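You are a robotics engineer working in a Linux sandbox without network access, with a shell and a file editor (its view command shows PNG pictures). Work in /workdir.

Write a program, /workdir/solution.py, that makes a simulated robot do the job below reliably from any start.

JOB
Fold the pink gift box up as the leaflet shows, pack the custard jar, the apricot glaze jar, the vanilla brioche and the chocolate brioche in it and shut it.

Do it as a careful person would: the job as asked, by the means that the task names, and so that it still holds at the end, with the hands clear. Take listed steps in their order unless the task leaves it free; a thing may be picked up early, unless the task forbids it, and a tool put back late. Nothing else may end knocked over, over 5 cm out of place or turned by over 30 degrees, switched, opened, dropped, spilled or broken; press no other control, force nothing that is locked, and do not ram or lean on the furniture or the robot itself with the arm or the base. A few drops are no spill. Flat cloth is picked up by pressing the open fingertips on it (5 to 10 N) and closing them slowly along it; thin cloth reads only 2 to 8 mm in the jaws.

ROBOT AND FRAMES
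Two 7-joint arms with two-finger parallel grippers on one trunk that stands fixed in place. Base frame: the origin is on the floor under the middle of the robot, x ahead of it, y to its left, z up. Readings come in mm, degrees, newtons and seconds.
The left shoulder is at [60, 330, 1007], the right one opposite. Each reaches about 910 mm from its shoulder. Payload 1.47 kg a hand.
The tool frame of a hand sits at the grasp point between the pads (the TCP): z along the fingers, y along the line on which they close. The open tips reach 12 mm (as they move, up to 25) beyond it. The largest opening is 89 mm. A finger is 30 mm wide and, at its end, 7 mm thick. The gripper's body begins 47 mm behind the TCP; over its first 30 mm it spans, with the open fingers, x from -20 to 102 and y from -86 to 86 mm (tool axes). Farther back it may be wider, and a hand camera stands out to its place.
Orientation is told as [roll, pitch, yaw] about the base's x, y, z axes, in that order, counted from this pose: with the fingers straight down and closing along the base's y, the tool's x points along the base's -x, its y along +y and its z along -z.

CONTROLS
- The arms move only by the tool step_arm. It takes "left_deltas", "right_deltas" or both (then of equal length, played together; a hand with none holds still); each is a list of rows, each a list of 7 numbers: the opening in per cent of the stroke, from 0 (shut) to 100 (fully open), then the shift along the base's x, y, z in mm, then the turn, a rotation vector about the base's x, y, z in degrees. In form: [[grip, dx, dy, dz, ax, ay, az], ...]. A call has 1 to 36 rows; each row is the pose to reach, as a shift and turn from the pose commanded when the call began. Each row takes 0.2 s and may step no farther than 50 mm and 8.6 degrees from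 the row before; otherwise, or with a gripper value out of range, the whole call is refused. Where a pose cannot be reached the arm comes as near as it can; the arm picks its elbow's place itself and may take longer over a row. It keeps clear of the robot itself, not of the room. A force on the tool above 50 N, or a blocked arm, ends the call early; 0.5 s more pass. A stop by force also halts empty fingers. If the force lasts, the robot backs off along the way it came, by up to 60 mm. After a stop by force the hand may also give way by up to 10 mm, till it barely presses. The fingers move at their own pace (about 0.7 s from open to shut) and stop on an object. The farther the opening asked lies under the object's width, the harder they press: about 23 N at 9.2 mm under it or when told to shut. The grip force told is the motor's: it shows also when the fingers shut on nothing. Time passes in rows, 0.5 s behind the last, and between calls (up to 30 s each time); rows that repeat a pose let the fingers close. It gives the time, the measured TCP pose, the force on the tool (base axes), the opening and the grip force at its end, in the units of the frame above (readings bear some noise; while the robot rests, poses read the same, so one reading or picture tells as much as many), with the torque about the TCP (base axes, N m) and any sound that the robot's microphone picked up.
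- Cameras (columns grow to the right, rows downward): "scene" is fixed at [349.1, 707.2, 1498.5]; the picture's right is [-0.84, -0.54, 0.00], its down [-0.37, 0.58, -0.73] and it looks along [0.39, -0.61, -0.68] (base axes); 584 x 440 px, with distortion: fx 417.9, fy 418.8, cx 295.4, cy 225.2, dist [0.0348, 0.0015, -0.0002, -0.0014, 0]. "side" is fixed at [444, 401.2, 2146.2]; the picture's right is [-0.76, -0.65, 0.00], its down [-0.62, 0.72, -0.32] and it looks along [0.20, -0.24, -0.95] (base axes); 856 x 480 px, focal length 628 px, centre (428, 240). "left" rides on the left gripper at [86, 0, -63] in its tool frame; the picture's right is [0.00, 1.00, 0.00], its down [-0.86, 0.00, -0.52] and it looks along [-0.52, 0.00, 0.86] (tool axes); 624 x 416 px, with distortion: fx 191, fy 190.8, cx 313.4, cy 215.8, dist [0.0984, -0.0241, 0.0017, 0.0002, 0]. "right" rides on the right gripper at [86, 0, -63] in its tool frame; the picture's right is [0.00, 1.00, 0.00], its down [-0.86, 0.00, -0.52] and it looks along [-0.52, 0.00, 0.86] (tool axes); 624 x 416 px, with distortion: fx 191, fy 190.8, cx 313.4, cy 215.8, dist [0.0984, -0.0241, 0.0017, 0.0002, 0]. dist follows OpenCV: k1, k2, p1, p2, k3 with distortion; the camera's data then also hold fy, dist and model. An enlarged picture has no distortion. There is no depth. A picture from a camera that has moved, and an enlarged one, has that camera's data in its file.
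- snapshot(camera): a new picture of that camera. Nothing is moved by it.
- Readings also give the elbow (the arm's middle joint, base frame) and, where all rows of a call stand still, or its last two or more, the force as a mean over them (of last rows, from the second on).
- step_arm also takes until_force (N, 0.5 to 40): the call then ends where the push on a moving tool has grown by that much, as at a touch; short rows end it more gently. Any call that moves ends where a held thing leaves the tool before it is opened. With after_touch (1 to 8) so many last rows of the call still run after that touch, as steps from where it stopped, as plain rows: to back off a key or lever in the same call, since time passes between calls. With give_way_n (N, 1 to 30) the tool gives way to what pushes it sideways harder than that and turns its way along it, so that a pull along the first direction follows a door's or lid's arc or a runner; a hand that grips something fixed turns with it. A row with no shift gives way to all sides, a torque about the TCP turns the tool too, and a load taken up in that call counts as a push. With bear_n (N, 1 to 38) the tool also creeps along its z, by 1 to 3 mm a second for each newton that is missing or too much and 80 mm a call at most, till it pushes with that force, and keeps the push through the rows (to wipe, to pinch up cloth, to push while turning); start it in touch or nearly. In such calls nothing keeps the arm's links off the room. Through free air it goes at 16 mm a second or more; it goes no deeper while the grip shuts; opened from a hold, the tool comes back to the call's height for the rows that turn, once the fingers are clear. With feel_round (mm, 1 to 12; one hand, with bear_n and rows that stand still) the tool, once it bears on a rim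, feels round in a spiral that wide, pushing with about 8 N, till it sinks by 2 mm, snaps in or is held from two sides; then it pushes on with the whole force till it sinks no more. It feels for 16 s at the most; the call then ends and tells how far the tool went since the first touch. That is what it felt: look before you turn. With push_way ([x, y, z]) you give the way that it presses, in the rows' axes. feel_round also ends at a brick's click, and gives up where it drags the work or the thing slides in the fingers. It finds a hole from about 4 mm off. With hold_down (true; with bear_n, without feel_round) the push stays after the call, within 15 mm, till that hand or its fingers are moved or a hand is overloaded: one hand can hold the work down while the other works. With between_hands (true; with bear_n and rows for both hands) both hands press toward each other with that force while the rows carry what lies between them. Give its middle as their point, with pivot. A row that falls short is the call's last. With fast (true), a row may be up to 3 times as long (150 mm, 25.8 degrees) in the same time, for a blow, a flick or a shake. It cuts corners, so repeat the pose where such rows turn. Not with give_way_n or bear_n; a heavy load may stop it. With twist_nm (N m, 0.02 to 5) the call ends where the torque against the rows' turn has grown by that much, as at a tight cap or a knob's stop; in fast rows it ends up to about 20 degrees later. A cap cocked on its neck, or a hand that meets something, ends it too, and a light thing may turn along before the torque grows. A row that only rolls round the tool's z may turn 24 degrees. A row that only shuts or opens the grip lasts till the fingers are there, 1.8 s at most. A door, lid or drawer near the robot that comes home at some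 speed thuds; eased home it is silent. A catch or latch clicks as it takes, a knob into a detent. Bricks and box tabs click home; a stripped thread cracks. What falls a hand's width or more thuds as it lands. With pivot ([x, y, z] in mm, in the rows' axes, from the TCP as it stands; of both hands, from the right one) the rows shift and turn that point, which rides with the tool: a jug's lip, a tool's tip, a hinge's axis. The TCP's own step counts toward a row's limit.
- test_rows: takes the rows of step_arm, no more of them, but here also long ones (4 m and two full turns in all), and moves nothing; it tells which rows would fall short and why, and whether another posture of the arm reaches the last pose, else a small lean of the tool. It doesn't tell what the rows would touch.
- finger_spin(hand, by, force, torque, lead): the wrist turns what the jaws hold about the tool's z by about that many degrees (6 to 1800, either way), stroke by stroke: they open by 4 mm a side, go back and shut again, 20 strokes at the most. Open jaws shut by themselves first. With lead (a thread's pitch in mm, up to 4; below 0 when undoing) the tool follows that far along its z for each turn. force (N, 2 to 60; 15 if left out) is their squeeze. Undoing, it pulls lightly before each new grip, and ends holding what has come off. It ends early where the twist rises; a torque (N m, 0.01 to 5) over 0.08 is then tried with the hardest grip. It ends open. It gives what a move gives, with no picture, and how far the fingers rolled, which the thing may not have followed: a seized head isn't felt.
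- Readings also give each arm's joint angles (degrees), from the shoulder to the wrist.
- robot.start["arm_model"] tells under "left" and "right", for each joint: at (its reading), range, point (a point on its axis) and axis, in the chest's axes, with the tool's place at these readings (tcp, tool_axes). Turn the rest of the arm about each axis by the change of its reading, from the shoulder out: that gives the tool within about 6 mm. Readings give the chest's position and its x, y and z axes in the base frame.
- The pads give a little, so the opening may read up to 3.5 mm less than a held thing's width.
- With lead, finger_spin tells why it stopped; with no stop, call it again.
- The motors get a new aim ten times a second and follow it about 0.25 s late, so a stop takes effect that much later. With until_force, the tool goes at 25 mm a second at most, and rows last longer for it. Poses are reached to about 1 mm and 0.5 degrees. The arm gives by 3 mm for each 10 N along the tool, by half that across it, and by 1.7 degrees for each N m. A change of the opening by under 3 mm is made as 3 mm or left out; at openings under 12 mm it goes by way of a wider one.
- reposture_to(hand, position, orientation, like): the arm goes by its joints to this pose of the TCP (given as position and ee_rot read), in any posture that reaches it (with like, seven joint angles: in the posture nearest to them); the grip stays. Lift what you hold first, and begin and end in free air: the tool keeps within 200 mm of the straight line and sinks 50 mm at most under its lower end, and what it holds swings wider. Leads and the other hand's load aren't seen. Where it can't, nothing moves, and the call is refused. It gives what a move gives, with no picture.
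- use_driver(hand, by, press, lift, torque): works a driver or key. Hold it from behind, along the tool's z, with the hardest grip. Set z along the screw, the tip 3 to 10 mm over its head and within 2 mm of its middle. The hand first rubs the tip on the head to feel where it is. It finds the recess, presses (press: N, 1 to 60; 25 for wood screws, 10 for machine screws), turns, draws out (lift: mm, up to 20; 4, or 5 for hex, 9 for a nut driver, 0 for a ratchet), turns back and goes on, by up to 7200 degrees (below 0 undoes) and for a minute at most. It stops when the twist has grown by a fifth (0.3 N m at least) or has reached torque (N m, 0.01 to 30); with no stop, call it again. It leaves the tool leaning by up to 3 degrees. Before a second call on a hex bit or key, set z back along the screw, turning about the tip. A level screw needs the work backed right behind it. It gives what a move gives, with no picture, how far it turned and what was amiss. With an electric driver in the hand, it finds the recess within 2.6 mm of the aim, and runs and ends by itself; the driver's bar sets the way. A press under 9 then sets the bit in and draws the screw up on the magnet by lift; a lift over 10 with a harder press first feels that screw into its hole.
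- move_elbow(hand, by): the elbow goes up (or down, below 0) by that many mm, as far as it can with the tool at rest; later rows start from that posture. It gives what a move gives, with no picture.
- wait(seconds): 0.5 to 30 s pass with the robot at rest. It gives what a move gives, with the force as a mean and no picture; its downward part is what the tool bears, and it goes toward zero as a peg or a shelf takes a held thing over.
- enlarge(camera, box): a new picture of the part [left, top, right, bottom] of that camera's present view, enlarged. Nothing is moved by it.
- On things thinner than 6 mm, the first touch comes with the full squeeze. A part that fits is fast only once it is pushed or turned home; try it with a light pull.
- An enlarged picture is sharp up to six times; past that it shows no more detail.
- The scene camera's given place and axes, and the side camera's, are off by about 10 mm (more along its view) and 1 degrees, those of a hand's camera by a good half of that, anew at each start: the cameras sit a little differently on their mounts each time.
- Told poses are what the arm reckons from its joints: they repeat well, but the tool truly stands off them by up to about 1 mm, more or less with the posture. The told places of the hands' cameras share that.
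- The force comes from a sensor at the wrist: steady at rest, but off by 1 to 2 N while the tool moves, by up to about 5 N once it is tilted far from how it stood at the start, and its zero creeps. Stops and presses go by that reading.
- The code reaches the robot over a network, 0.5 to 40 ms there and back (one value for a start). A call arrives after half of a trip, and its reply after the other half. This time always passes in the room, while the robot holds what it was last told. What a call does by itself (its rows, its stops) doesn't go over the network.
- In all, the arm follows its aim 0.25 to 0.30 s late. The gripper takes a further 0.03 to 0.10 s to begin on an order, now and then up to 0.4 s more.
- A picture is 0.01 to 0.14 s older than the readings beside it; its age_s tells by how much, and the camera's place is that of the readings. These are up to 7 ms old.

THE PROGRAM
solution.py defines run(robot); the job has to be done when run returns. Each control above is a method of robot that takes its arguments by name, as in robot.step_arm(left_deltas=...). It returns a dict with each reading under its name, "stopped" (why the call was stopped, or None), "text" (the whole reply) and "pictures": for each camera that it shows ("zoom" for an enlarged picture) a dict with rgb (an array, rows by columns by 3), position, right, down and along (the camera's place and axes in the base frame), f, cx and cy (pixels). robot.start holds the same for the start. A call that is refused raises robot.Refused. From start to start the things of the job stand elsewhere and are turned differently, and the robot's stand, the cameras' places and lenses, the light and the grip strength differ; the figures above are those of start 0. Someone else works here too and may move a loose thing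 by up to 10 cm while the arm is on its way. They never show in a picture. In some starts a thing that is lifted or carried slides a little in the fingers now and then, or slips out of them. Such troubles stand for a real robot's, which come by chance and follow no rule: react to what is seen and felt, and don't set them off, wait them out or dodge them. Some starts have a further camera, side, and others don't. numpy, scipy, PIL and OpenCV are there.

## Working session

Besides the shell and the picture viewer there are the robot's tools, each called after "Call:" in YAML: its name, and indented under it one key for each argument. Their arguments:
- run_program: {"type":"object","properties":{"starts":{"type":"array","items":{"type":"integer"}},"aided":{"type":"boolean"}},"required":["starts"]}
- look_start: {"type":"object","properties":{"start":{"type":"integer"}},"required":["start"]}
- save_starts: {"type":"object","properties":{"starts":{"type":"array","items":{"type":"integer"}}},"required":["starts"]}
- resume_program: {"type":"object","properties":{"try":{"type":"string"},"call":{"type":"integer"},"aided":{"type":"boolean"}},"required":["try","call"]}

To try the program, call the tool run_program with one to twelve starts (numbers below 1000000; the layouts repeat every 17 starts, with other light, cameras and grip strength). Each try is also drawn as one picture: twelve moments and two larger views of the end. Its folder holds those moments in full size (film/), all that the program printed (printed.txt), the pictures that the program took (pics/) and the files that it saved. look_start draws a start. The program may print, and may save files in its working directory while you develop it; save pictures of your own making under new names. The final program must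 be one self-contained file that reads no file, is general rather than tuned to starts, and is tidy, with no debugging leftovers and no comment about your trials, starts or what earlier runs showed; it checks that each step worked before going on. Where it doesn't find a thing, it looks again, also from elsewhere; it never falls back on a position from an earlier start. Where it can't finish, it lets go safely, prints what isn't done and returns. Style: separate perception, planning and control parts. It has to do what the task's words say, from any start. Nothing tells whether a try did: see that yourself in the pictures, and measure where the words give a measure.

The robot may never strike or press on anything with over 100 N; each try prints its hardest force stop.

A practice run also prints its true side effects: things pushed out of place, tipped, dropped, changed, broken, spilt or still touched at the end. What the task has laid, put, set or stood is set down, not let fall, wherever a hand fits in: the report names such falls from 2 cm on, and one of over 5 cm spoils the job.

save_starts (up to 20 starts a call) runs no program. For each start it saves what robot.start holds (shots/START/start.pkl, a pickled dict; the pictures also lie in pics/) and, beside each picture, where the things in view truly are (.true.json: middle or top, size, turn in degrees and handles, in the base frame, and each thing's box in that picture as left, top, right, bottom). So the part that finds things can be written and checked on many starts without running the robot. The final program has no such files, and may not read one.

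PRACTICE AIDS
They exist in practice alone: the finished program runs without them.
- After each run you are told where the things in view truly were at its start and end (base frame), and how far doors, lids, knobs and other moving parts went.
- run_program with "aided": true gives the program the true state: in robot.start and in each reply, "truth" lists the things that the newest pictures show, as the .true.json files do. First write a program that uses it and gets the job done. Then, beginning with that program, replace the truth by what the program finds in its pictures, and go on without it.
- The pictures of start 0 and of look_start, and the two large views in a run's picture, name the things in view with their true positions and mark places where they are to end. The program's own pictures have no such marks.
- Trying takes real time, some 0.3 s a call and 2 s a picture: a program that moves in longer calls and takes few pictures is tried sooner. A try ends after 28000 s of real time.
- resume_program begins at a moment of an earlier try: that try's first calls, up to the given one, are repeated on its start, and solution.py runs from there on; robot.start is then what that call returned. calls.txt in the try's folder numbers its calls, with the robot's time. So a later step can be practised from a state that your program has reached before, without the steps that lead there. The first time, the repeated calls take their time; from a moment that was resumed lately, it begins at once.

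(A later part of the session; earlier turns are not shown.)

Call:
run_program:
  starts: [0,12]
  aided: true

```text
start 0: the program ran to its end; ended at 120 s after 88 calls; force stops 0; side effects: none; picture: runs/048_start0/film.png
truly, at the start (base frame, mm): pink gift box middle [562.0, 131.0, 741.0], turned -84.0 degrees; custard jar middle [673.0, -223.0, 774.0], turned -175.0 degrees; pink gift box inside top [566.0, 132.0, 743.0], turned -84.0 degrees; apricot glaze jar middle [771.0, -304.0, 774.0], turned -175.0 degrees; vanilla brioche middle [762.0, -215.0, 774.0], turned 5.0 degrees; chocolate brioche middle [681.0, -313.0, 774.0], turned 5.0 degrees; pink gift box front wall middle [463.0, 121.0, 741.0], turned to 0.0 degrees (shut 90.0, open 0.0); pink gift box right front ear middle [477.0, -7.0, 741.0], turned to 0.0 degrees (shut 90.0, open 0.0); pink gift box left front ear middle [451.0, 249.0, 741.0], turned to -0.0 degrees (shut 90.0, open 0.0); pink gift box right outer wall middle [576.0, -7.0, 741.0], turned to 0.0 degrees (shut 90.0, open 0.0); pink gift box left outer wall middle [548.0, 270.0, 741.0], turned to 0.0 degrees (shut 90.0, open 0.0); pink gift box right wall top middle [580.0, -46.0, 741.0], turned to 0.0 degrees (shut 90.0, open 0.0); pink gift box back wall middle [661.0, 141.0, 741.0], turned to -0.0 degrees (shut 90.0, open 0.0); pink gift box left wall top middle [544.0, 308.0, 741.0], turned to 0.0 degrees (shut 90.0, open 0.0); pink gift box right inner wall middle [584.0, -84.0, 741.0], turned to 0.0 degrees (shut 90.0, open 0.0); pink gift box right back ear middle [673.0, 13.0, 741.0], turned to 0.0 degrees (shut 90.0, open 0.0)
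truly, at the end (base frame, mm): pink gift box middle [551.0, 121.0, 742.0], turned -87.0 degrees; custard jar middle [673.0, -223.0, 774.0], turned -175.0 degrees; pink gift box inside top [555.0, 122.0, 743.0], turned -87.0 degrees; apricot glaze jar middle [771.0, -304.0, 774.0], turned -175.0 degrees; vanilla brioche middle [762.0, -215.0, 774.0], turned 5.0 degrees; chocolate brioche middle [681.0, -313.0, 774.0], turned 5.0 degrees; pink gift box right front ear middle [460.0, -12.0, 742.0], turned to 0.0 degrees (shut 90.0, open 0.0); pink gift box left front ear middle [447.0, 245.0, 742.0], turned to 0.0 degrees (shut 90.0, open 0.0); pink gift box left outer wall middle [544.0, 260.0, 742.0], turned to 0.0 degrees (shut 90.0, open 0.0); pink gift box right outer wall middle [558.0, -17.0, 742.0], turned to 0.0 degrees (shut 90.0, open 0.0); pink gift box left wall top middle [542.0, 299.0, 742.0], turned to -0.1 degrees (shut 90.0, open 0.0); pink gift box right wall top middle [560.0, -56.0, 742.0], turned to 0.0 degrees (shut 90.0, open 0.0); pink gift box front wall middle [452.0, 116.0, 742.0], turned to 0.0 degrees (shut 90.0, open 0.0); pink gift box left inner wall middle [540.0, 337.0, 742.0], turned to 0.1 degrees (shut 90.0, open 0.0); pink gift box right inner wall middle [562.0, -95.0, 742.0], turned to -0.0 degrees (shut 90.0, open 0.0); pink gift box left back ear middle [643.0, 255.0, 742.0], turned to 0.0 degrees (shut 90.0, open 0.0)
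truly, parts that move: pink gift box front wall turns from 90 (shut) to 0 (open) degrees: 0 at the start, 0 to 0 on the way, 0 at the end; pink gift box right front ear turns from 90 (shut) to 0 (open) degrees: 0 at the start, 0 to 0 on the way, 0 at the end; pink gift box left front ear turns from 90 (shut) to 0 (open) degrees: -0 at the start, -0 to -0 on the way, 0 at the end; pink gift box right outer wall turns from 90 (shut) to 0 (open) degrees: 0 at the start, 0 to 0 on the way, 0 at the end; pink gift box left outer wall turns from 90 (shut) to 0 (open) degrees: 0 at the start, 0 to 0 on the way, 0 at the end; pink gift box right wall top turns from 90 (shut) to 0 (open) degrees: 0 at the start, 0 to 0 on the way, 0 at the end; pink gift box back wall turns from 90 (shut) to 0 (open) degrees: -0 at the start, -0 to -0 on the way, -0 at the end; pink gift box left wall top turns from 90 (shut) to 0 (open) degrees: 0 at the start, -0.1 to 0 on the way, -0.1 at the end
  see #24 box 562.7,131.0,5.8 ag0.98/732 err(0.7,0.0,-0.2)
survey #24 box 562.7,131.0,5.8 ag0.98/732 err(0.7,0.0,-0.2)
   z 739.9 edge 462.8 yaw 0.0 [ 727. -274.] [('l', [-4.7, 0.8, 3.5, -0.4, -0.2, 0.7]), ('r', [0.9, -1.4, 1.6, 0.4, 0.5, 0.2]), ('s', [-5.0, 16.6, 7.6, -0.1, 0.0, 0.5])]
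== 1 done: finding the blank and the board #24 t=33
  see #28 box 563.0,130.9,5.8 ag0.84/292 err(1.0,-0.1,-0.2)
   #32 step stopped in row 5 (left hand): the held thing left the tool; 
  see #37 box 553.4,123.8,3.0 ag0.98/723 err(1.4,-0.2,-0.0)
  see #41 box 553.4,123.8,3.0 ag0.85/298 err(1.4,-0.2,-0.0)
   #45 step stopped in row 5 (left hand): the held thing left the tool; 
  see #50 box 553.0,122.1,2.9 ag0.98/714 err(1.0,-0.9,-0.1)
  see #54 box 552.9,122.2,2.9 ag0.85/298 err(0.9,-0.8,-0.1)
   #58 step stopped in row 5 (left hand): the held thing left the tool; 
  see #63 box 552.8,121.9,2.9 ag0.97/716 err(0.8,-0.1,-0.1)
  see #67 box 552.7,121.8,2.9 ag0.88/290 err(0.7,-0.2,-0.1)
   #71 step stopped in row 6 (left hand): the held thing left the tool; 
  see #76 box 552.7,121.0,2.9 ag0.98/722 err(0.7,0.0,-0.1)
  see #80 box 552.7,121.1,3.0 ag0.87/300 err(0.7,0.1,-0.0)
   #84 step stopped in row 5 (left hand): the held thing left the tool; 
  see #89 box 552.3,121.0,2.9 ag0.98/721 err(1.3,0.0,-0.1)
TROUBLE folding the back wall the blank will not slide to the table's edge line [1219, 1213]

start 12: the program ran to its end; ended at 132 s after 92 calls; force stops 0; side effects: none; picture: runs/048_start12/film.png
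truly, at the start (base frame, mm): pink gift box middle [475.0, 268.0, 741.0], turned -102.0 degrees; custard jar middle [445.0, -73.0, 774.0], turned 171.0 degrees; pink gift box inside top [479.0, 267.0, 743.0], turned -102.0 degrees; apricot glaze jar middle [520.0, -175.0, 774.0], turned 171.0 degrees; vanilla brioche middle [534.0, -86.0, 774.0], turned -9.0 degrees; chocolate brioche middle [431.0, -162.0, 774.0], turned -9.0 degrees; small serving board middle [483.0, -124.0, 746.0], turned 171.0 degrees; pink gift box right front ear middle [352.0, 163.0, 741.0], turned to -0.0 degrees (shut 90.0, open 0.0); pink gift box front wall middle [378.0, 289.0, 741.0], turned to 0.0 degrees (shut 90.0, open 0.0); pink gift box right outer wall middle [446.0, 132.0, 741.0], turned to 0.0 degrees (shut 90.0, open 0.0); pink gift box right inner wall middle [430.0, 57.0, 741.0], turned to 0.0 degrees (shut 90.0, open 0.0); pink gift box right wall top middle [438.0, 94.0, 741.0], turned to 0.0 degrees (shut 90.0, open 0.0); pink gift box right back ear middle [544.0, 122.0, 741.0], turned to 0.0 degrees (shut 90.0, open 0.0); pink gift box back wall middle [572.0, 247.0, 741.0], turned to -0.0 degrees (shut 90.0, open 0.0); pink gift box left front ear middle [406.0, 415.0, 741.0], turned to -0.0 degrees (shut 90.0, open 0.0); pink gift box left outer wall middle [504.0, 404.0, 741.0], turned to 0.0 degrees (shut 90.0, open 0.0)
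truly, at the end (base frame, mm): pink gift box middle [397.0, 257.0, 741.0], turned -89.0 degrees; custard jar middle [445.0, -73.0, 774.0], turned 171.0 degrees; pink gift box inside top [401.0, 257.0, 743.0], turned -89.0 degrees; apricot glaze jar middle [520.0, -175.0, 774.0], turned 171.0 degrees; vanilla brioche middle [534.0, -86.0, 774.0], turned -9.0 degrees; chocolate brioche middle [431.0, -162.0, 774.0], turned -9.0 degrees; pink gift box right front ear middle [302.0, 126.0, 742.0], turned to 0.0 degrees (shut 90.0, open 0.0); pink gift box left front ear middle [296.0, 383.0, 742.0], turned to 0.0 degrees (shut 90.0, open 0.0); pink gift box left outer wall middle [394.0, 396.0, 742.0], turned to 0.0 degrees (shut 90.0, open 0.0); pink gift box right outer wall middle [400.0, 118.0, 742.0], turned to 0.0 degrees (shut 90.0, open 0.0); pink gift box right wall top middle [401.0, 79.0, 742.0], turned to 0.0 degrees (shut 90.0, open 0.0); pink gift box left wall top middle [393.0, 434.0, 742.0], turned to -0.1 degrees (shut 90.0, open 0.0); pink gift box right inner wall middle [402.0, 41.0, 742.0], turned to 0.0 degrees (shut 90.0, open 0.0); pink gift box front wall middle [298.0, 254.0, 742.0], turned to 0.0 degrees (shut 90.0, open 0.0); pink gift box left inner wall middle [392.0, 473.0, 742.0], turned to 0.1 degrees (shut 90.0, open 0.0); pink gift box left back ear middle [492.0, 388.0, 742.0], turned to 0.0 degrees (shut 90.0, open 0.0)
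truly, parts that move: pink gift box right front ear turns from 90 (shut) to 0 (open) degrees: -0 at the start, -0 to -0 on the way, 0 at the end; pink gift box front wall turns from 90 (shut) to 0 (open) degrees: 0 at the start, 0 to 0 on the way, 0 at the end; pink gift box right outer wall turns from 90 (shut) to 0 (open) degrees: 0 at the start, 0 to 0 on the way, 0 at the end; pink gift box right inner wall turns from 90 (shut) to 0 (open) degrees: 0 at the start, 0 to 0 on the way, 0 at the end; pink gift box right wall top turns from 90 (shut) to 0 (open) degrees: 0 at the start, 0 to 0 on the way, 0 at the end; pink gift box right back ear turns from 90 (shut) to 0 (open) degrees: 0 at the start, 0 to 0 on the way, 0 at the end; pink gift box back wall turns from 90 (shut) to 0 (open) degrees: -0 at the start, -0 to -0 on the way, -0 at the end; pink gift box left front ear turns from 90 (shut) to 0 (open) degrees: -0 at the start, -0 to -0 on the way, 0 at the end
  see #27 box 475.4,266.5,-12.4 ag0.98/726 err(0.4,-1.5,-0.4)
survey #27 box 475.4,266.5,-12.4 ag0.98/726 err(0.4,-1.5,-0.4)
   z 739.8 edge 311.6 yaw -0.3 [ 480. -130.] [('l', [-0.9, -1.1, 4.7, -0.7, 0.2, 0.1]), ('r', [-0.7, -3.0, 5.9, -0.3, 0.1, 0.2]), ('s', [0.2, 10.9, 32.6, 0.2, 1.0, 0.1])]
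== 1 done: finding the blank and the board #27 t=40
  see #31 box 475.4,266.1,-12.3 ag0.97/238 err(0.4,-1.9,-0.3)
   #35 step stopped in row 5 (left hand): the held thing left the tool; 
  see #41 box 411.6,256.4,2.0 ag0.98/710 err(0.6,-1.6,0.0)
  see #45 box 411.7,256.6,2.0 ag0.95/263 err(0.7,-1.4,0.0)
   #49 step stopped in row 5 (left hand): the held thing left the tool; 
  see #54 box 401.3,255.3,1.5 ag0.98/718 err(1.3,-1.7,-0.5)
  see #58 box 401.5,255.5,1.5 ag0.96/263 err(1.5,-1.5,-0.5)
   #62 step stopped in row 5 (left hand): the held thing left the tool; 
  see #67 box 399.4,255.4,1.4 ag0.98/715 err(0.4,-1.6,-0.6)
  see #71 box 399.5,255.5,1.4 ag0.96/268 err(0.5,-1.5,-0.6)
   #75 step stopped in row 5 (left hand): the held thing left the tool; 
  see #80 box 398.6,255.3,1.2 ag0.98/718 err(0.6,-1.7,0.2)
  see #84 box 398.9,255.4,1.2 ag0.95/265 err(0.9,-1.6,0.2)
   #88 step stopped in row 5 (left hand): the held thing left the tool; 
  see #93 box 397.8,255.3,1.0 ag0.98/719 err(0.8,-1.7,0.0)
TROUBLE folding the back wall the blank will not slide to the table's edge line [1219, 1213]
```

```bash
cd /workdir; ls; wc -l parts/*; cat build.sh; cat parts/1_geometry.py
```

```text
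__pycache__
build.sh
parts
pics
runs
sheet.py
shots
solution.py
src
start0
view
  215 parts/1_geometry.py
  289 parts/2_perception.py
   55 parts/3_things.py
  314 parts/4_planning.py
  234 parts/5_control.py
  283 parts/6_job.py
   59 parts/dev.py
 1449 total
#!/bin/bash
# build.sh LAST [state.pkl]  -> development build ; build.sh final
cd /workdir
if [ "$1" = final ]; then cat parts/[1-7]_*.py > solution.py; else
cat parts/[1-6]_*.py parts/dev.py > solution.py
python3 -c "import sys; print('LAST=$1'); print('RESUME=',repr(open('$2','rb').read()) if '$2' else None)" >> solution.py
[ -f /tmp/patch.py ] && cat /tmp/patch.py >> solution.py
fi
python3 -m py_compile solution.py && wc -l solution.py
"""Fold the pink gift box, pack two jars and two brioches in it and shut it.

Parts: geometry and the model of the box, perception, planning, control, the steps of the job.
Lengths are in mm, angles in degrees, forces in N.  The box's own frame has its origin on the
table under the middle of the bottom panel, u toward the lid, v to the left and z up.
"""
import functools
import itertools
import re

import cv2
import numpy as np
from scipy.spatial.transform import Rotation

# ======================================================================================
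# Geometry
# ======================================================================================

LEFT, RIGHT = 1, -1
SIDES = (LEFT, RIGHT)
NAME = {LEFT: "left", RIGHT: "right"}
UP = np.array([0.0, 0.0, 1.0])
TOOL_DOWN = np.diag([-1.0, 1.0, -1.0])


class Trouble(Exception):
    """A step did not come out as it should."""


def cos(deg):
    return np.cos(np.radians(deg))


def sin(deg):
    return np.sin(np.radians(deg))


def vec(*values):
    return np.array(values, float)


def unit(v):
    v = np.asarray(v, float)
    return v / np.linalg.norm(v)


def wrap(deg):
    return (deg + 180.0) % 360.0 - 180.0


def rot(axis, deg):
    x, y, z = unit(axis)
    k = np.array([[0, -z, y], [z, 0, -x], [-y, x, 0]])
    return np.eye(3) + sin(deg) * k + (1 - cos(deg)) * k @ k


def from_rotvec(deg):
    return Rotation.from_rotvec(np.radians(deg)).as_matrix()


def to_rotvec(matrix):
    return np.degrees(Rotation.from_matrix(matrix).as_rotvec())


def axes(z, x):
    """The right-handed axes with this z, and an x as near as can be to the given one."""
    z, x = unit(z), np.asarray(x, float)
    x = unit(x - z * (x @ z))
    return np.column_stack([x, np.cross(z, x), z])


def lean(azimuth, deg):
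    """The direction that points down and by deg toward the azimuth."""
    return vec(cos(azimuth) * sin(deg), sin(azimuth) * sin(deg), -cos(deg))


def sweep(first, last, step):
    return np.linspace(first, last, int(abs(last - first) / step) + 2)


def lookup(table, x):
    """The row of a table, interpolated at x in its first column."""
    columns = np.array(table, float).T
    return [np.interp(x, columns[0], column) for column in columns[1:]]


def tip_length(opening):
    """How far the fingertips reach beyond the TCP."""
    return 55 * np.cos(np.arcsin((opening / 2 - 9) / 55)) - 29.9


class Pose:
    """Place, axes and opening of a hand."""

    def __init__(self, p, R, w):
        self.p, self.R, self.w = np.array(p, float), np.array(R, float), float(w)

    def shifted(self, d):
        return Pose(self.p + np.asarray(d, float), self.R, self.w)

    def opened(self, w):
        return Pose(self.p, self.R, w)

    def turned(self, axis, deg, about):
        turn = rot(axis, deg)
        return Pose(about + turn @ (self.p - about), turn @ self.R, self.w)

    def backed(self, distance):
        return self.shifted(-distance * self.R[:, 2])


class Frame:
    """An upright frame on the table."""

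    def __init__(self, x, y, z, yaw):
        self.o, self.yaw, self.R = vec(x, y, z), yaw, rot(UP, yaw)

    def point(self, p):
        return np.asarray(p, float) @ self.R.T + self.o

    def local(self, p):
        return (np.asarray(p, float) - self.o) @ self.R

    def pose(self, q):
        return Pose(self.point(q.p), self.R @ q.R, q.w)

    def local_pose(self, q):
        return Pose(self.local(q.p), self.R.T @ q.R, q.w)


# ======================================================================================
# The box: panels of the flat blank and how they hinge
# ======================================================================================

CARD = 3.0
MID = CARD / 2


def rectangle(u0, u1, v0, v1):
    return [(u0, v0), (u1, v0), (u1, v1), (u0, v1)]


def mirrored(outline, ku, kv):
    return [(ku * u, kv * v) for u, v in outline]


def blank_panels():
    """name: (parent, point on the hinge, direction away from it, outline), parents first."""
    ear = [(66, 100), (66, 154), (70, 158.5), (116, 158.5), (129.5, 134), (132, 100)]
    wing = [(136.5, 92), (138, 100), (143, 112), (152, 124), (168, 139), (189, 152.5), (229, 152.5), (251, 92)]
    tuck = [(258, 87), (300, 87), (311, 84), (319, 76), (322, 65)]
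    inner = [(-60.5, 181.5), (60.5, 181.5), (58, 250), (-58, 250)]
    panels = {
        "bottom": (None, None, None, rectangle(-64, 64, -103, 103)),
        "front": ("bottom", (-64, 0), (-1, 0), rectangle(-134, -64, -100, 100)),
        "back": ("bottom", (64, 0), (1, 0), rectangle(64, 134, -100, 100)),
        "lid": ("back", (134, 0), (1, 0), rectangle(134, 258, -92, 92)),
        "tuck": ("lid", (258, 0), (1, 0), tuck + mirrored(tuck[::-1], 1, -1)),
    }
    for s in SIDES:
        out = (0, s)
        panels["front ear", s] = ("front", (0, 100 * s), out, mirrored(ear, -1, s))
        panels["back ear", s] = ("back", (0, 100 * s), out, mirrored(ear, 1, s))
        panels["wing", s] = ("lid", (0, 92 * s), out, mirrored(wing, 1, s))
        panels["outer", s] = ("bottom", (0, 103 * s), out, mirrored(rectangle(-64.5, 64.5, 103, 174.5), 1, s))
        panels["top", s] = (("outer", s), (0, 174.5 * s), out, mirrored(rectangle(-61, 61, 174.5, 181.5), 1, s))
        panels["inner", s] = (("top", s), (0, 181.5 * s), out, mirrored(inner, 1, s))
    return panels


PANELS = blank_panels()


def panel_frames(folds):
    """Rotation and shift of each panel from the flat blank, for these fold angles."""
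    frames = {}
    for name, (parent, hinge, away, _) in PANELS.items():
        if parent is None:
            frames[name] = (np.eye(3), np.zeros(3))
        elif not folds.get(name):
            frames[name] = frames[parent]
        else:
            turn, pivot = rot((away[1], -away[0], 0), folds[name]), vec(*hinge, MID)
            R, t = frames[parent]
            frames[name] = (R @ turn, R @ (pivot - turn @ pivot) + t)
    return frames


class Box:
    """What is known of the box: its place ("x", "y", "z", "yaw") and each panel's fold angle."""

    def __init__(self, values):
        self.values = dict(values)

    def __getitem__(self, key):
        return self.values.get(key, 0.0)

    def but(self, changes):
        return Box({**self.values, **changes})

    def at(self, frame):
        return self.but({"x": frame.o[0], "y": frame.o[1], "yaw": frame.yaw})

    @property
    def frame(self):
        return Frame(self["x"], self["y"], self["z"], self["yaw"])

    def frames(self):
        """Rotation and shift of each panel from the flat blank into the base frame."""
        f = self.frame
        return {name: (f.R @ R, f.point(t)) for name, (R, t) in panel_frames(self.values).items()}

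    def corners(self):
        return np.vstack([np.array([(u, v, MID) for u, v in PANELS[name][3]]) @ R.T + t
                          for name, (R, t) in self.frames().items()])
```

```bash
cd /workdir; cat parts/2_perception.py parts/3_things.py
```

```text
# ======================================================================================
# Perception: pictures
# ======================================================================================

PINK = 0.055


def sample(image, pixels):
    """The image's values at these (column, row) places, of any shape."""
    flat = np.asarray(pixels, np.float32).reshape(-1, 2)
    padded = np.pad(flat, ((0, -len(flat) % 256), (0, 0))).reshape(-1, 256, 2)
    values = cv2.remap(image, padded, None, cv2.INTER_LINEAR, borderMode=cv2.BORDER_REPLICATE)
    return values.reshape(-1, *image.shape[2:])[:len(flat)].reshape(pixels.shape[:-1] + image.shape[2:])


class View:
    """One picture with its camera.  A mount is the camera's shift and turn off its told place."""

    def __init__(self, camera, picture, mount=np.zeros(6)):
        self.camera = camera
        self.rgb = np.asarray(picture["rgb"], np.float32)
        self.size = vec(self.rgb.shape[1], self.rgb.shape[0])
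        self.told_p = np.array(picture["position"], float)
        self.told_R = axes(picture["along"], picture["right"])
        self.focal = vec(picture["f"], picture.get("fy") or picture["f"])
        self.centre = vec(picture["cx"], picture["cy"])
        self.dist = np.array(picture.get("dist") if picture.get("dist") is not None else np.zeros(5), float)
        self.set_mount(mount)
        self.smooth = cv2.GaussianBlur(self.rgb, (0, 0), 0.8)
        self.light = self.smooth.sum(axis=2)
        magenta = self.smooth[..., 0] + self.smooth[..., 2] - 2 * self.smooth[..., 1]
        ratio = magenta / (self.light + 30)
        plain = ratio[(ratio < PINK) & (self.light > 150)]
        self.magenta = magenta - np.float32(np.median(plain) if plain.size else 0) * self.light
        self.pink = self.magenta / (self.light + 30)
        self.warmth = (self.smooth[..., 0] - self.smooth[..., 2]) / (self.light + 30)
        self.hidden = np.zeros(self.light.shape, np.float32)
        self.coarse = None
        if camera in NAME.values():
            self.hide_own_fingers()

    def set_mount(self, mount):
        self.p = self.told_p + self.told_R @ mount[:3]
        self.R = self.told_R @ from_rotvec(mount[3:])

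    def depth(self, points):
        return (points - self.p) @ self.R[:, 2]

    def project(self, points):
        c = (np.asarray(points, float) - self.p) @ self.R
        n = c[..., :2] / np.maximum(c[..., 2:], 1.0)
        x, y, r2 = n[..., 0], n[..., 1], np.minimum((n ** 2).sum(axis=-1), 4.0)
        k1, k2, p1, p2, k3 = self.dist
        tangential = np.stack([2 * p1 * x * y + p2 * (r2 + 2 * x * x), p1 * (r2 + 2 * y * y) + 2 * p2 * x * y], -1)
        return (n * (1 + r2 * (k1 + r2 * (k2 + r2 * k3)))[..., None] + tangential) * self.focal + self.centre

    def shows(self, points, margin=3):
        """Which points lie in the picture and are not hidden by the robot."""
        px = self.project(points)
        inside = (px > margin).all(axis=-1) & (px < self.size - 1 - margin).all(axis=-1)
        return inside & (self.depth(points) > 25) & (sample(self.hidden, np.clip(px, -9, 9999)) < 0.1)

    def hide_own_fingers(self):
        dark = cv2.morphologyEx((self.smooth.max(axis=2) < 62).astype(np.uint8), cv2.MORPH_OPEN, np.ones((5, 5)))
        dark[:int(0.55 * self.size[1])] = 0
        self.hidden[cv2.dilate(dark, np.ones((9, 9))) > 0] = 1
        self.hidden[int(0.93 * self.size[1]):] = 1

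    def hide_balls(self, balls):
        """Leave out what lies behind these (x, y, z, radius) balls."""
        for ball in balls:
            away = np.linalg.norm(ball[:3] - self.p)
            if away > ball[3] and self.depth(ball[:3]) > 0.25 * away:
                ring = axes(ball[:3] - self.p, self.R[:, 0] + 0.3 * self.R[:, 1])
                turn = np.arange(0, 360, 30)
                rim = ball[:3] + ball[3] * (np.outer(cos(turn), ring[:, 0]) + np.outer(sin(turn), ring[:, 1]))
                cv2.fillPoly(self.hidden, [np.clip(self.project(rim), -3000, 3000).astype(np.int32)], 1)

    def coarse_masks(self):
        """At half size: which pixels are not hidden, and which are pink."""
        if self.coarse is None:
            size = tuple(int(x * 0.5) for x in self.size)
            hidden, pink = (cv2.resize(x, size, interpolation=cv2.INTER_AREA) for x in (self.hidden, self.pink))
            self.coarse = (hidden < 0.1, (pink > PINK) & (cv2.resize(self.warmth, size) < 0.2))
        return self.coarse

    def from_above(self, image, xs, ys, z):
        """The image laid on a level plane, and which of its cells the picture shows."""
        grid = np.stack(np.broadcast_arrays(xs[:, None], ys[None, :], z), axis=-1).astype(float)
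        return sample(image, np.clip(self.project(grid), -9, 9999)), self.shows(grid)


# ======================================================================================
# Perception: the box, by its pink outline
# ======================================================================================

def outline_samples(step=7.0):
    """For each panel: points along its outline, their outward normals, and which lie on a hinge."""
    samples = {}
    for name, (_, hinge, away, outline) in PANELS.items():
        corners, points, normals = np.array(outline, float), [], []
        for a, b in zip(corners, np.roll(corners, -1, axis=0)):
            count = max(1, int(round(np.linalg.norm(b - a) / step)))
            normal = unit([b[1] - a[1], a[0] - b[0]])
            points += [a + (b - a) * (i + 0.5) / count for i in range(count)]
            normals += [normal * np.sign(normal @ (a - corners.mean(axis=0)))] * count
        points = np.array(points)
        hinges = [panel[1:3] for other, panel in PANELS.items() if panel[0] and name in (other, panel[0])]
        hinged = np.any([abs((points - h) @ d) < 0.1 for h, d in hinges], axis=0)
        samples[name] = (points, np.array(normals), hinged)
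    return samples


SAMPLES = outline_samples()
SAMPLE_PANEL = np.concatenate([[i] * len(s[0]) for i, s in enumerate(SAMPLES.values())])
SAMPLE_AT, SAMPLE_OUT, SAMPLE_HINGED = (np.concatenate([s[k] for s in SAMPLES.values()]) for k in range(3))


def outline_points(frames, eye):
    """The outline samples in the base frame, on the faces turned to the eye, and their directions."""
    R = np.array([f[0] for f in frames.values()])[SAMPLE_PANEL]
    t = np.array([f[1] for f in frames.values()])[SAMPLE_PANEL]
    middle = np.einsum("nij,nj->ni", R[:, :, :2], SAMPLE_AT) + MID * R[:, :, 2] + t
    out = np.einsum("nij,nj->ni", R[:, :, :2], SAMPLE_OUT)
    along = np.cross(R[:, :, 2], out)
    face = R[:, :, 2] * np.sign(((eye - middle) * R[:, :, 2]).sum(axis=1))[:, None]
    grazing = np.cross(along, eye - middle)
    grazing *= (np.sign((grazing * out).sum(axis=1)) / np.linalg.norm(grazing, axis=1))[:, None]
    return middle + MID * np.where(SAMPLE_HINGED[:, None], grazing, face), along, out


def silhouette(view, box, scale=1.0):
    """The pixels that the box would cover."""
    mask = np.zeros((int(view.size[1] * scale), int(view.size[0] * scale)), np.uint8)
    points = outline_points(box.frames(), view.p)[0]
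    pixels = np.clip((view.project(points) + 0.5) * scale - 0.5, -3000, 3000)
    ahead = view.depth(points) > 15
    for i in range(len(PANELS)):
        own = (SAMPLE_PANEL == i) & ahead
        if own.sum() > 2:
            cv2.fillPoly(mask, [np.round(pixels[own] * 8).astype(np.int32)], 1, shift=3)
    return mask


def find_edges(view, box, reach):
    """Look, within reach mm of the box's outline, for where the pink ends.

    Gives the samples expected to show, their normals in the picture, and the edges (nan: none).
    """
    points, along, out = outline_points(box.frames(), view.p)
    pixels = view.project(points)
    normal = (view.project(points + along) - pixels) @ np.array([[0.0, 1.0], [-1.0, 0.0]])
    length = np.linalg.norm(normal, axis=1) + 1e-9
    outward = ((view.project(points + out) - pixels) * normal).sum(axis=1) / length
    normal *= (np.sign(outward) / length)[:, None]
    pixel = view.depth(points) / view.focal[0]
    cover, spots = silhouette(view, box).astype(np.float32), np.clip(pixels, -9, 9999)
    free = sum(sample(cover, spots + k * normal) for k in (2.5, 5.0)) < 0.1
    solid = sample(cover, spots - 4.0 * normal) > 0.9
    index = np.flatnonzero(free & solid & view.shows(points, 6) & (abs(outward) * pixel > 0.12))
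    if not len(index):
        return index, np.zeros((0, 2)), np.zeros((0, 2))
    pixels, normal, span = pixels[index], normal[index], np.clip(reach / pixel[index], 2.5, 40)
    steps = np.arange(-np.ceil(span.max()) - 3, np.ceil(span.max()) + 4)
    line = pixels[:, None] + steps[None, :, None] * normal[:, None]
    magenta, pink, hidden = (sample(image, line) for image in (view.magenta, view.pink, view.hidden))
    drop = magenta[:, :-2] - magenta[:, 2:]
    before, fall, after = drop[:, 1:-3], drop[:, 2:-2], drop[:, 3:-1]
    edge = ((fall >= before) & (fall > after) & (fall > 0.25 * magenta[:, :-6]) & (pink[:, :-6] > PINK)
            & (pink[:, 6:] < PINK) & (hidden[:, 6:] < 0.1) & (abs(steps[3:-3]) <= span[:, None]))
    best, rows = np.where(edge, abs(steps[3:-3]), 999).argmin(axis=1), np.arange(len(index))
    a, b, c = before[rows, best], fall[rows, best], after[rows, best]
    offset = steps[3:-3][best] + 0.5 * (c - a) / np.maximum(2 * b - a - c, 1e-6)
    return index, normal, pixels + normal * np.where(edge[rows, best], offset, np.nan)[:, None]


def fit_box(views, box, doubt, mounts=None, reaches=(25, 18, 12, 8, 5, 4, 3, 3)):
    """Fit the values named in doubt (with how far each may be off) to the pink outline.

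    With mounts, those of the views' cameras are fitted too, in place.
    """
    keys = list(doubt)
    cameras = sorted({view.camera for view in views}) if mounts is not None else []
    spread = np.r_[[doubt[k] for k in keys], [x for c in cameras for x in MOUNT_DOUBT[c]]]
    prior = np.r_[[box[k] for k in keys], np.zeros(6 * len(cameras))]
    x = np.r_[prior[:len(keys)], [m for c in cameras for m in mounts[c]]]

    def unpack(values):
        for i, camera in enumerate(cameras):
            mounts[camera] = values[len(keys) + 6 * i:][:6].copy()
        for view in views if cameras else []:
            view.set_mount(mounts[view.camera])
        return box.but(dict(zip(keys, values)))

    def misses(values, matches):
        frames = unpack(values).frames()
        return np.concatenate([
            ((view.project(outline_points(frames, view.p)[0][index]) - edges) * normal).sum(axis=1)
            for view, (index, normal, edges) in zip(views, matches)])

    for reach in reaches:
        matches = [find_edges(view, unpack(x), reach) for view in views]
        matches = [tuple(part[np.isfinite(m[2][:, 0])] for part in m) for m in matches]
        miss = misses(x, matches)
        if len(miss) < 12:
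            break
        slope = np.column_stack([(misses(x + 0.05 * e, matches) - miss) / 0.05 for e in np.eye(len(x))])
        step = np.zeros(len(x))
        for _ in range(4):
            weight = 1 / (1 + ((miss + slope @ step) / (reach / 4)) ** 2) / (reach / 3) ** 2
            step = -np.linalg.solve(slope.T @ (weight[:, None] * slope) + np.diag(spread ** -2.0),
                                    slope.T @ (weight * miss) + (x - prior) / spread ** 2)
        x = x + step
    return unpack(x)


MOUNT_DOUBT = {"left": [5] * 3 + [0.6] * 3, "right": [5] * 3 + [0.6] * 3, "scene": [15] * 3 + [1.2] * 3}


def agreement(views, box, panels=None, within=3.0):
    """The share of the outline (of these panels) that is found where it is expected, and its count."""
    wanted = [i for i, name in enumerate(PANELS) if panels is None or name in panels]
    found = []
    for view in views:
        index, _, edges = find_edges(view, box, within)
        found += list(np.isfinite(edges[np.isin(SAMPLE_PANEL[index], wanted), 0]))
    return (np.mean(found) if found else 0.0), len(found)


def mismatch(views, box):
    """The share of the box's pixels in which the pictures and the model differ about pink."""
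    wrong = area = 0
    for view in views:
        model, (seen, pink) = silhouette(view, box, 0.5) > 0, view.coarse_masks()
        wrong += np.count_nonzero(seen & (pink != model))
        area += np.count_nonzero(seen & (pink | model))
    return wrong / max(area, 1)


def search_box(views, box, doubt):
    """Step the values named in doubt, from far steps to near ones, while the pictures fit better."""
    def cost(trial):
        return mismatch(views, trial) + 2e-4 * sum(((trial[k] - box[k]) / doubt[k]) ** 2 for k in doubt)

    best, least = box, cost(box)
    for share in (2.0, 1.0, 0.5, 0.25):
        for _ in range(6):
            before = best
            for key, way in itertools.product(doubt, (1, -1)):
                trial = best.but({key: best[key] + way * share * doubt[key]})
                if cost(trial) < least:
                    best, least = trial, cost(trial)
            if best is before:
                break
    return best


def refit_box(views, box, doubt):
    """The box near where it is expected or, if it does not show there, wherever it has got to."""
    fitted = fit_box(views, search_box(views, box, doubt), doubt)
    if agreement(views, fitted)[0] < 0.75:
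        wide = {**doubt, "x": 40, "y": 40, "yaw": 15}
        other = fit_box(views, search_box(views, search_box(views, box, wide), wide), wide)
        if agreement(views, other)[0] > agreement(views, fitted)[0]:
            return other
    return fitted


def search_flat_blank(views, heights):
    """Where the flat blank lies, at its best match over all places, turns and these heights."""
    cell, best = 6.0, (-np.inf, None)
    xs, ys, around = np.arange(-150, 1350, cell), np.arange(-800, 1100, cell), int(350 / cell)
    shapes = {}
    for yaw in range(-180, 180, 4):
        shape = np.zeros((2 * around + 1,) * 2, np.uint8)
        for panel in PANELS.values():
            corners = np.array(panel[3]) @ rot(UP, yaw)[:2, :2].T / cell + around
            cv2.fillPoly(shape, [np.round(corners[:, ::-1]).astype(np.int32)], 1)
        shapes[yaw] = (2.0 * shape - cv2.dilate(shape, np.ones((9, 9)))).astype(np.float32)
    for z in heights:
        laid = [view.from_above(view.pink, xs, ys, z + CARD) for view in views]
        votes = sum(np.where(pink > PINK, 1.0, -1.0) * seen for pink, seen in laid).astype(np.float32)
        for yaw, shape in shapes.items():
            _, score, _, (j, i) = cv2.minMaxLoc(cv2.matchTemplate(votes, shape, cv2.TM_CCORR))
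            if score > best[0]:
                best = (score, Box({"x": xs[i + around], "y": ys[j + around], "z": z, "yaw": yaw}))
    return best[1]


# ======================================================================================
# Perception: the table's edge, the board and what stands on it
# ======================================================================================

BOARD_SIDE, BOARD_HEIGHT = 180.0, 12.0
ITEM_HEIGHT = 44.0


def find_table_edge(views, box):
    """A frame on the table's front edge, its x across the table, where the grey top gives way to the floor."""
    xs, ys = np.arange(box["x"] - 400, box["x"] + 40), np.arange(box["y"] - 520, box["y"] + 440, 8.0)
    spots = []
    for view in views:
        warmth, seen = view.from_above(view.warmth, xs, ys, box["z"])
        seen &= view.from_above(view.pink, xs, ys, box["z"])[0] < PINK / 2
        warmth = cv2.blur(warmth, (1, 5))
        floor, top = warmth[:-24], warmth[24:]
        clear = cv2.erode(seen.astype(np.uint8), np.ones((33, 1)))[12:-12] > 0
        half = (floor + top) / 2
        passes = (warmth[12:-12] > half) & (warmth[13:-11] <= half)
        overlooked = (xs[12:-12] < view.p[0] - 5)[:, None]
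        i, j = np.nonzero(clear & passes & overlooked & (floor - top > 0.03) & (floor < 0.16))
        spots += [(xs[a + 12] + 0.5, ys[b] - box["y"]) for a, b in zip(i, j)]
    if len(spots) < 20:
        return None
    x, y = np.array(spots).T
    trials = [(slope, np.histogram(x - slope * y, np.arange(xs[0] - 200, xs[-1] + 200, 2.0)))
              for slope in np.linspace(-0.3, 0.3, 121)]
    slope, (counts, bins) = max(trials, key=lambda t: np.convolve(t[1][0], [1, 2, 1], "same").max())
    near = abs(x - slope * y - bins[np.convolve(counts, [1, 2, 1], "same").argmax()] - 1) < 4
    if near.sum() < 20:
        return None
    slope, offset = np.polyfit(y[near], x[near], 1)
    return Frame(offset - slope * box["y"], 0, box["z"], -np.degrees(np.arctan(slope)))


def find_board(views, table):
    """The corners of the wooden board, or None."""
    cell = 3.0
    xs, ys = np.arange(table.o[0] - 30, 1100, cell), np.arange(-800, 800, cell)
    wood = seen_by = 0
    for view in views:
        warmth, seen = view.from_above(view.warmth, xs, ys, table.o[2] + BOARD_HEIGHT)
        wood = wood + (seen & (warmth > 0.16) & (view.from_above(view.pink, xs, ys, table.o[2])[0] < PINK))
        seen_by = seen_by + seen
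    mask = cv2.morphologyEx((wood > 0.55 * np.maximum(seen_by, 1)).astype(np.uint8), cv2.MORPH_CLOSE, np.ones((7, 7)))
    best = (0.35, None)
    for contour in cv2.findContours(mask, cv2.RETR_EXTERNAL, cv2.CHAIN_APPROX_SIMPLE)[0]:
        rect = cv2.minAreaRect(contour)
        misfit = max(abs(side * cell / BOARD_SIDE - 1) for side in rect[1])
        if misfit < best[0]:
            best = (misfit, cv2.boxPoints(rect)[:, ::-1] * cell + (xs[0], ys[0]))
    return best[1]
```

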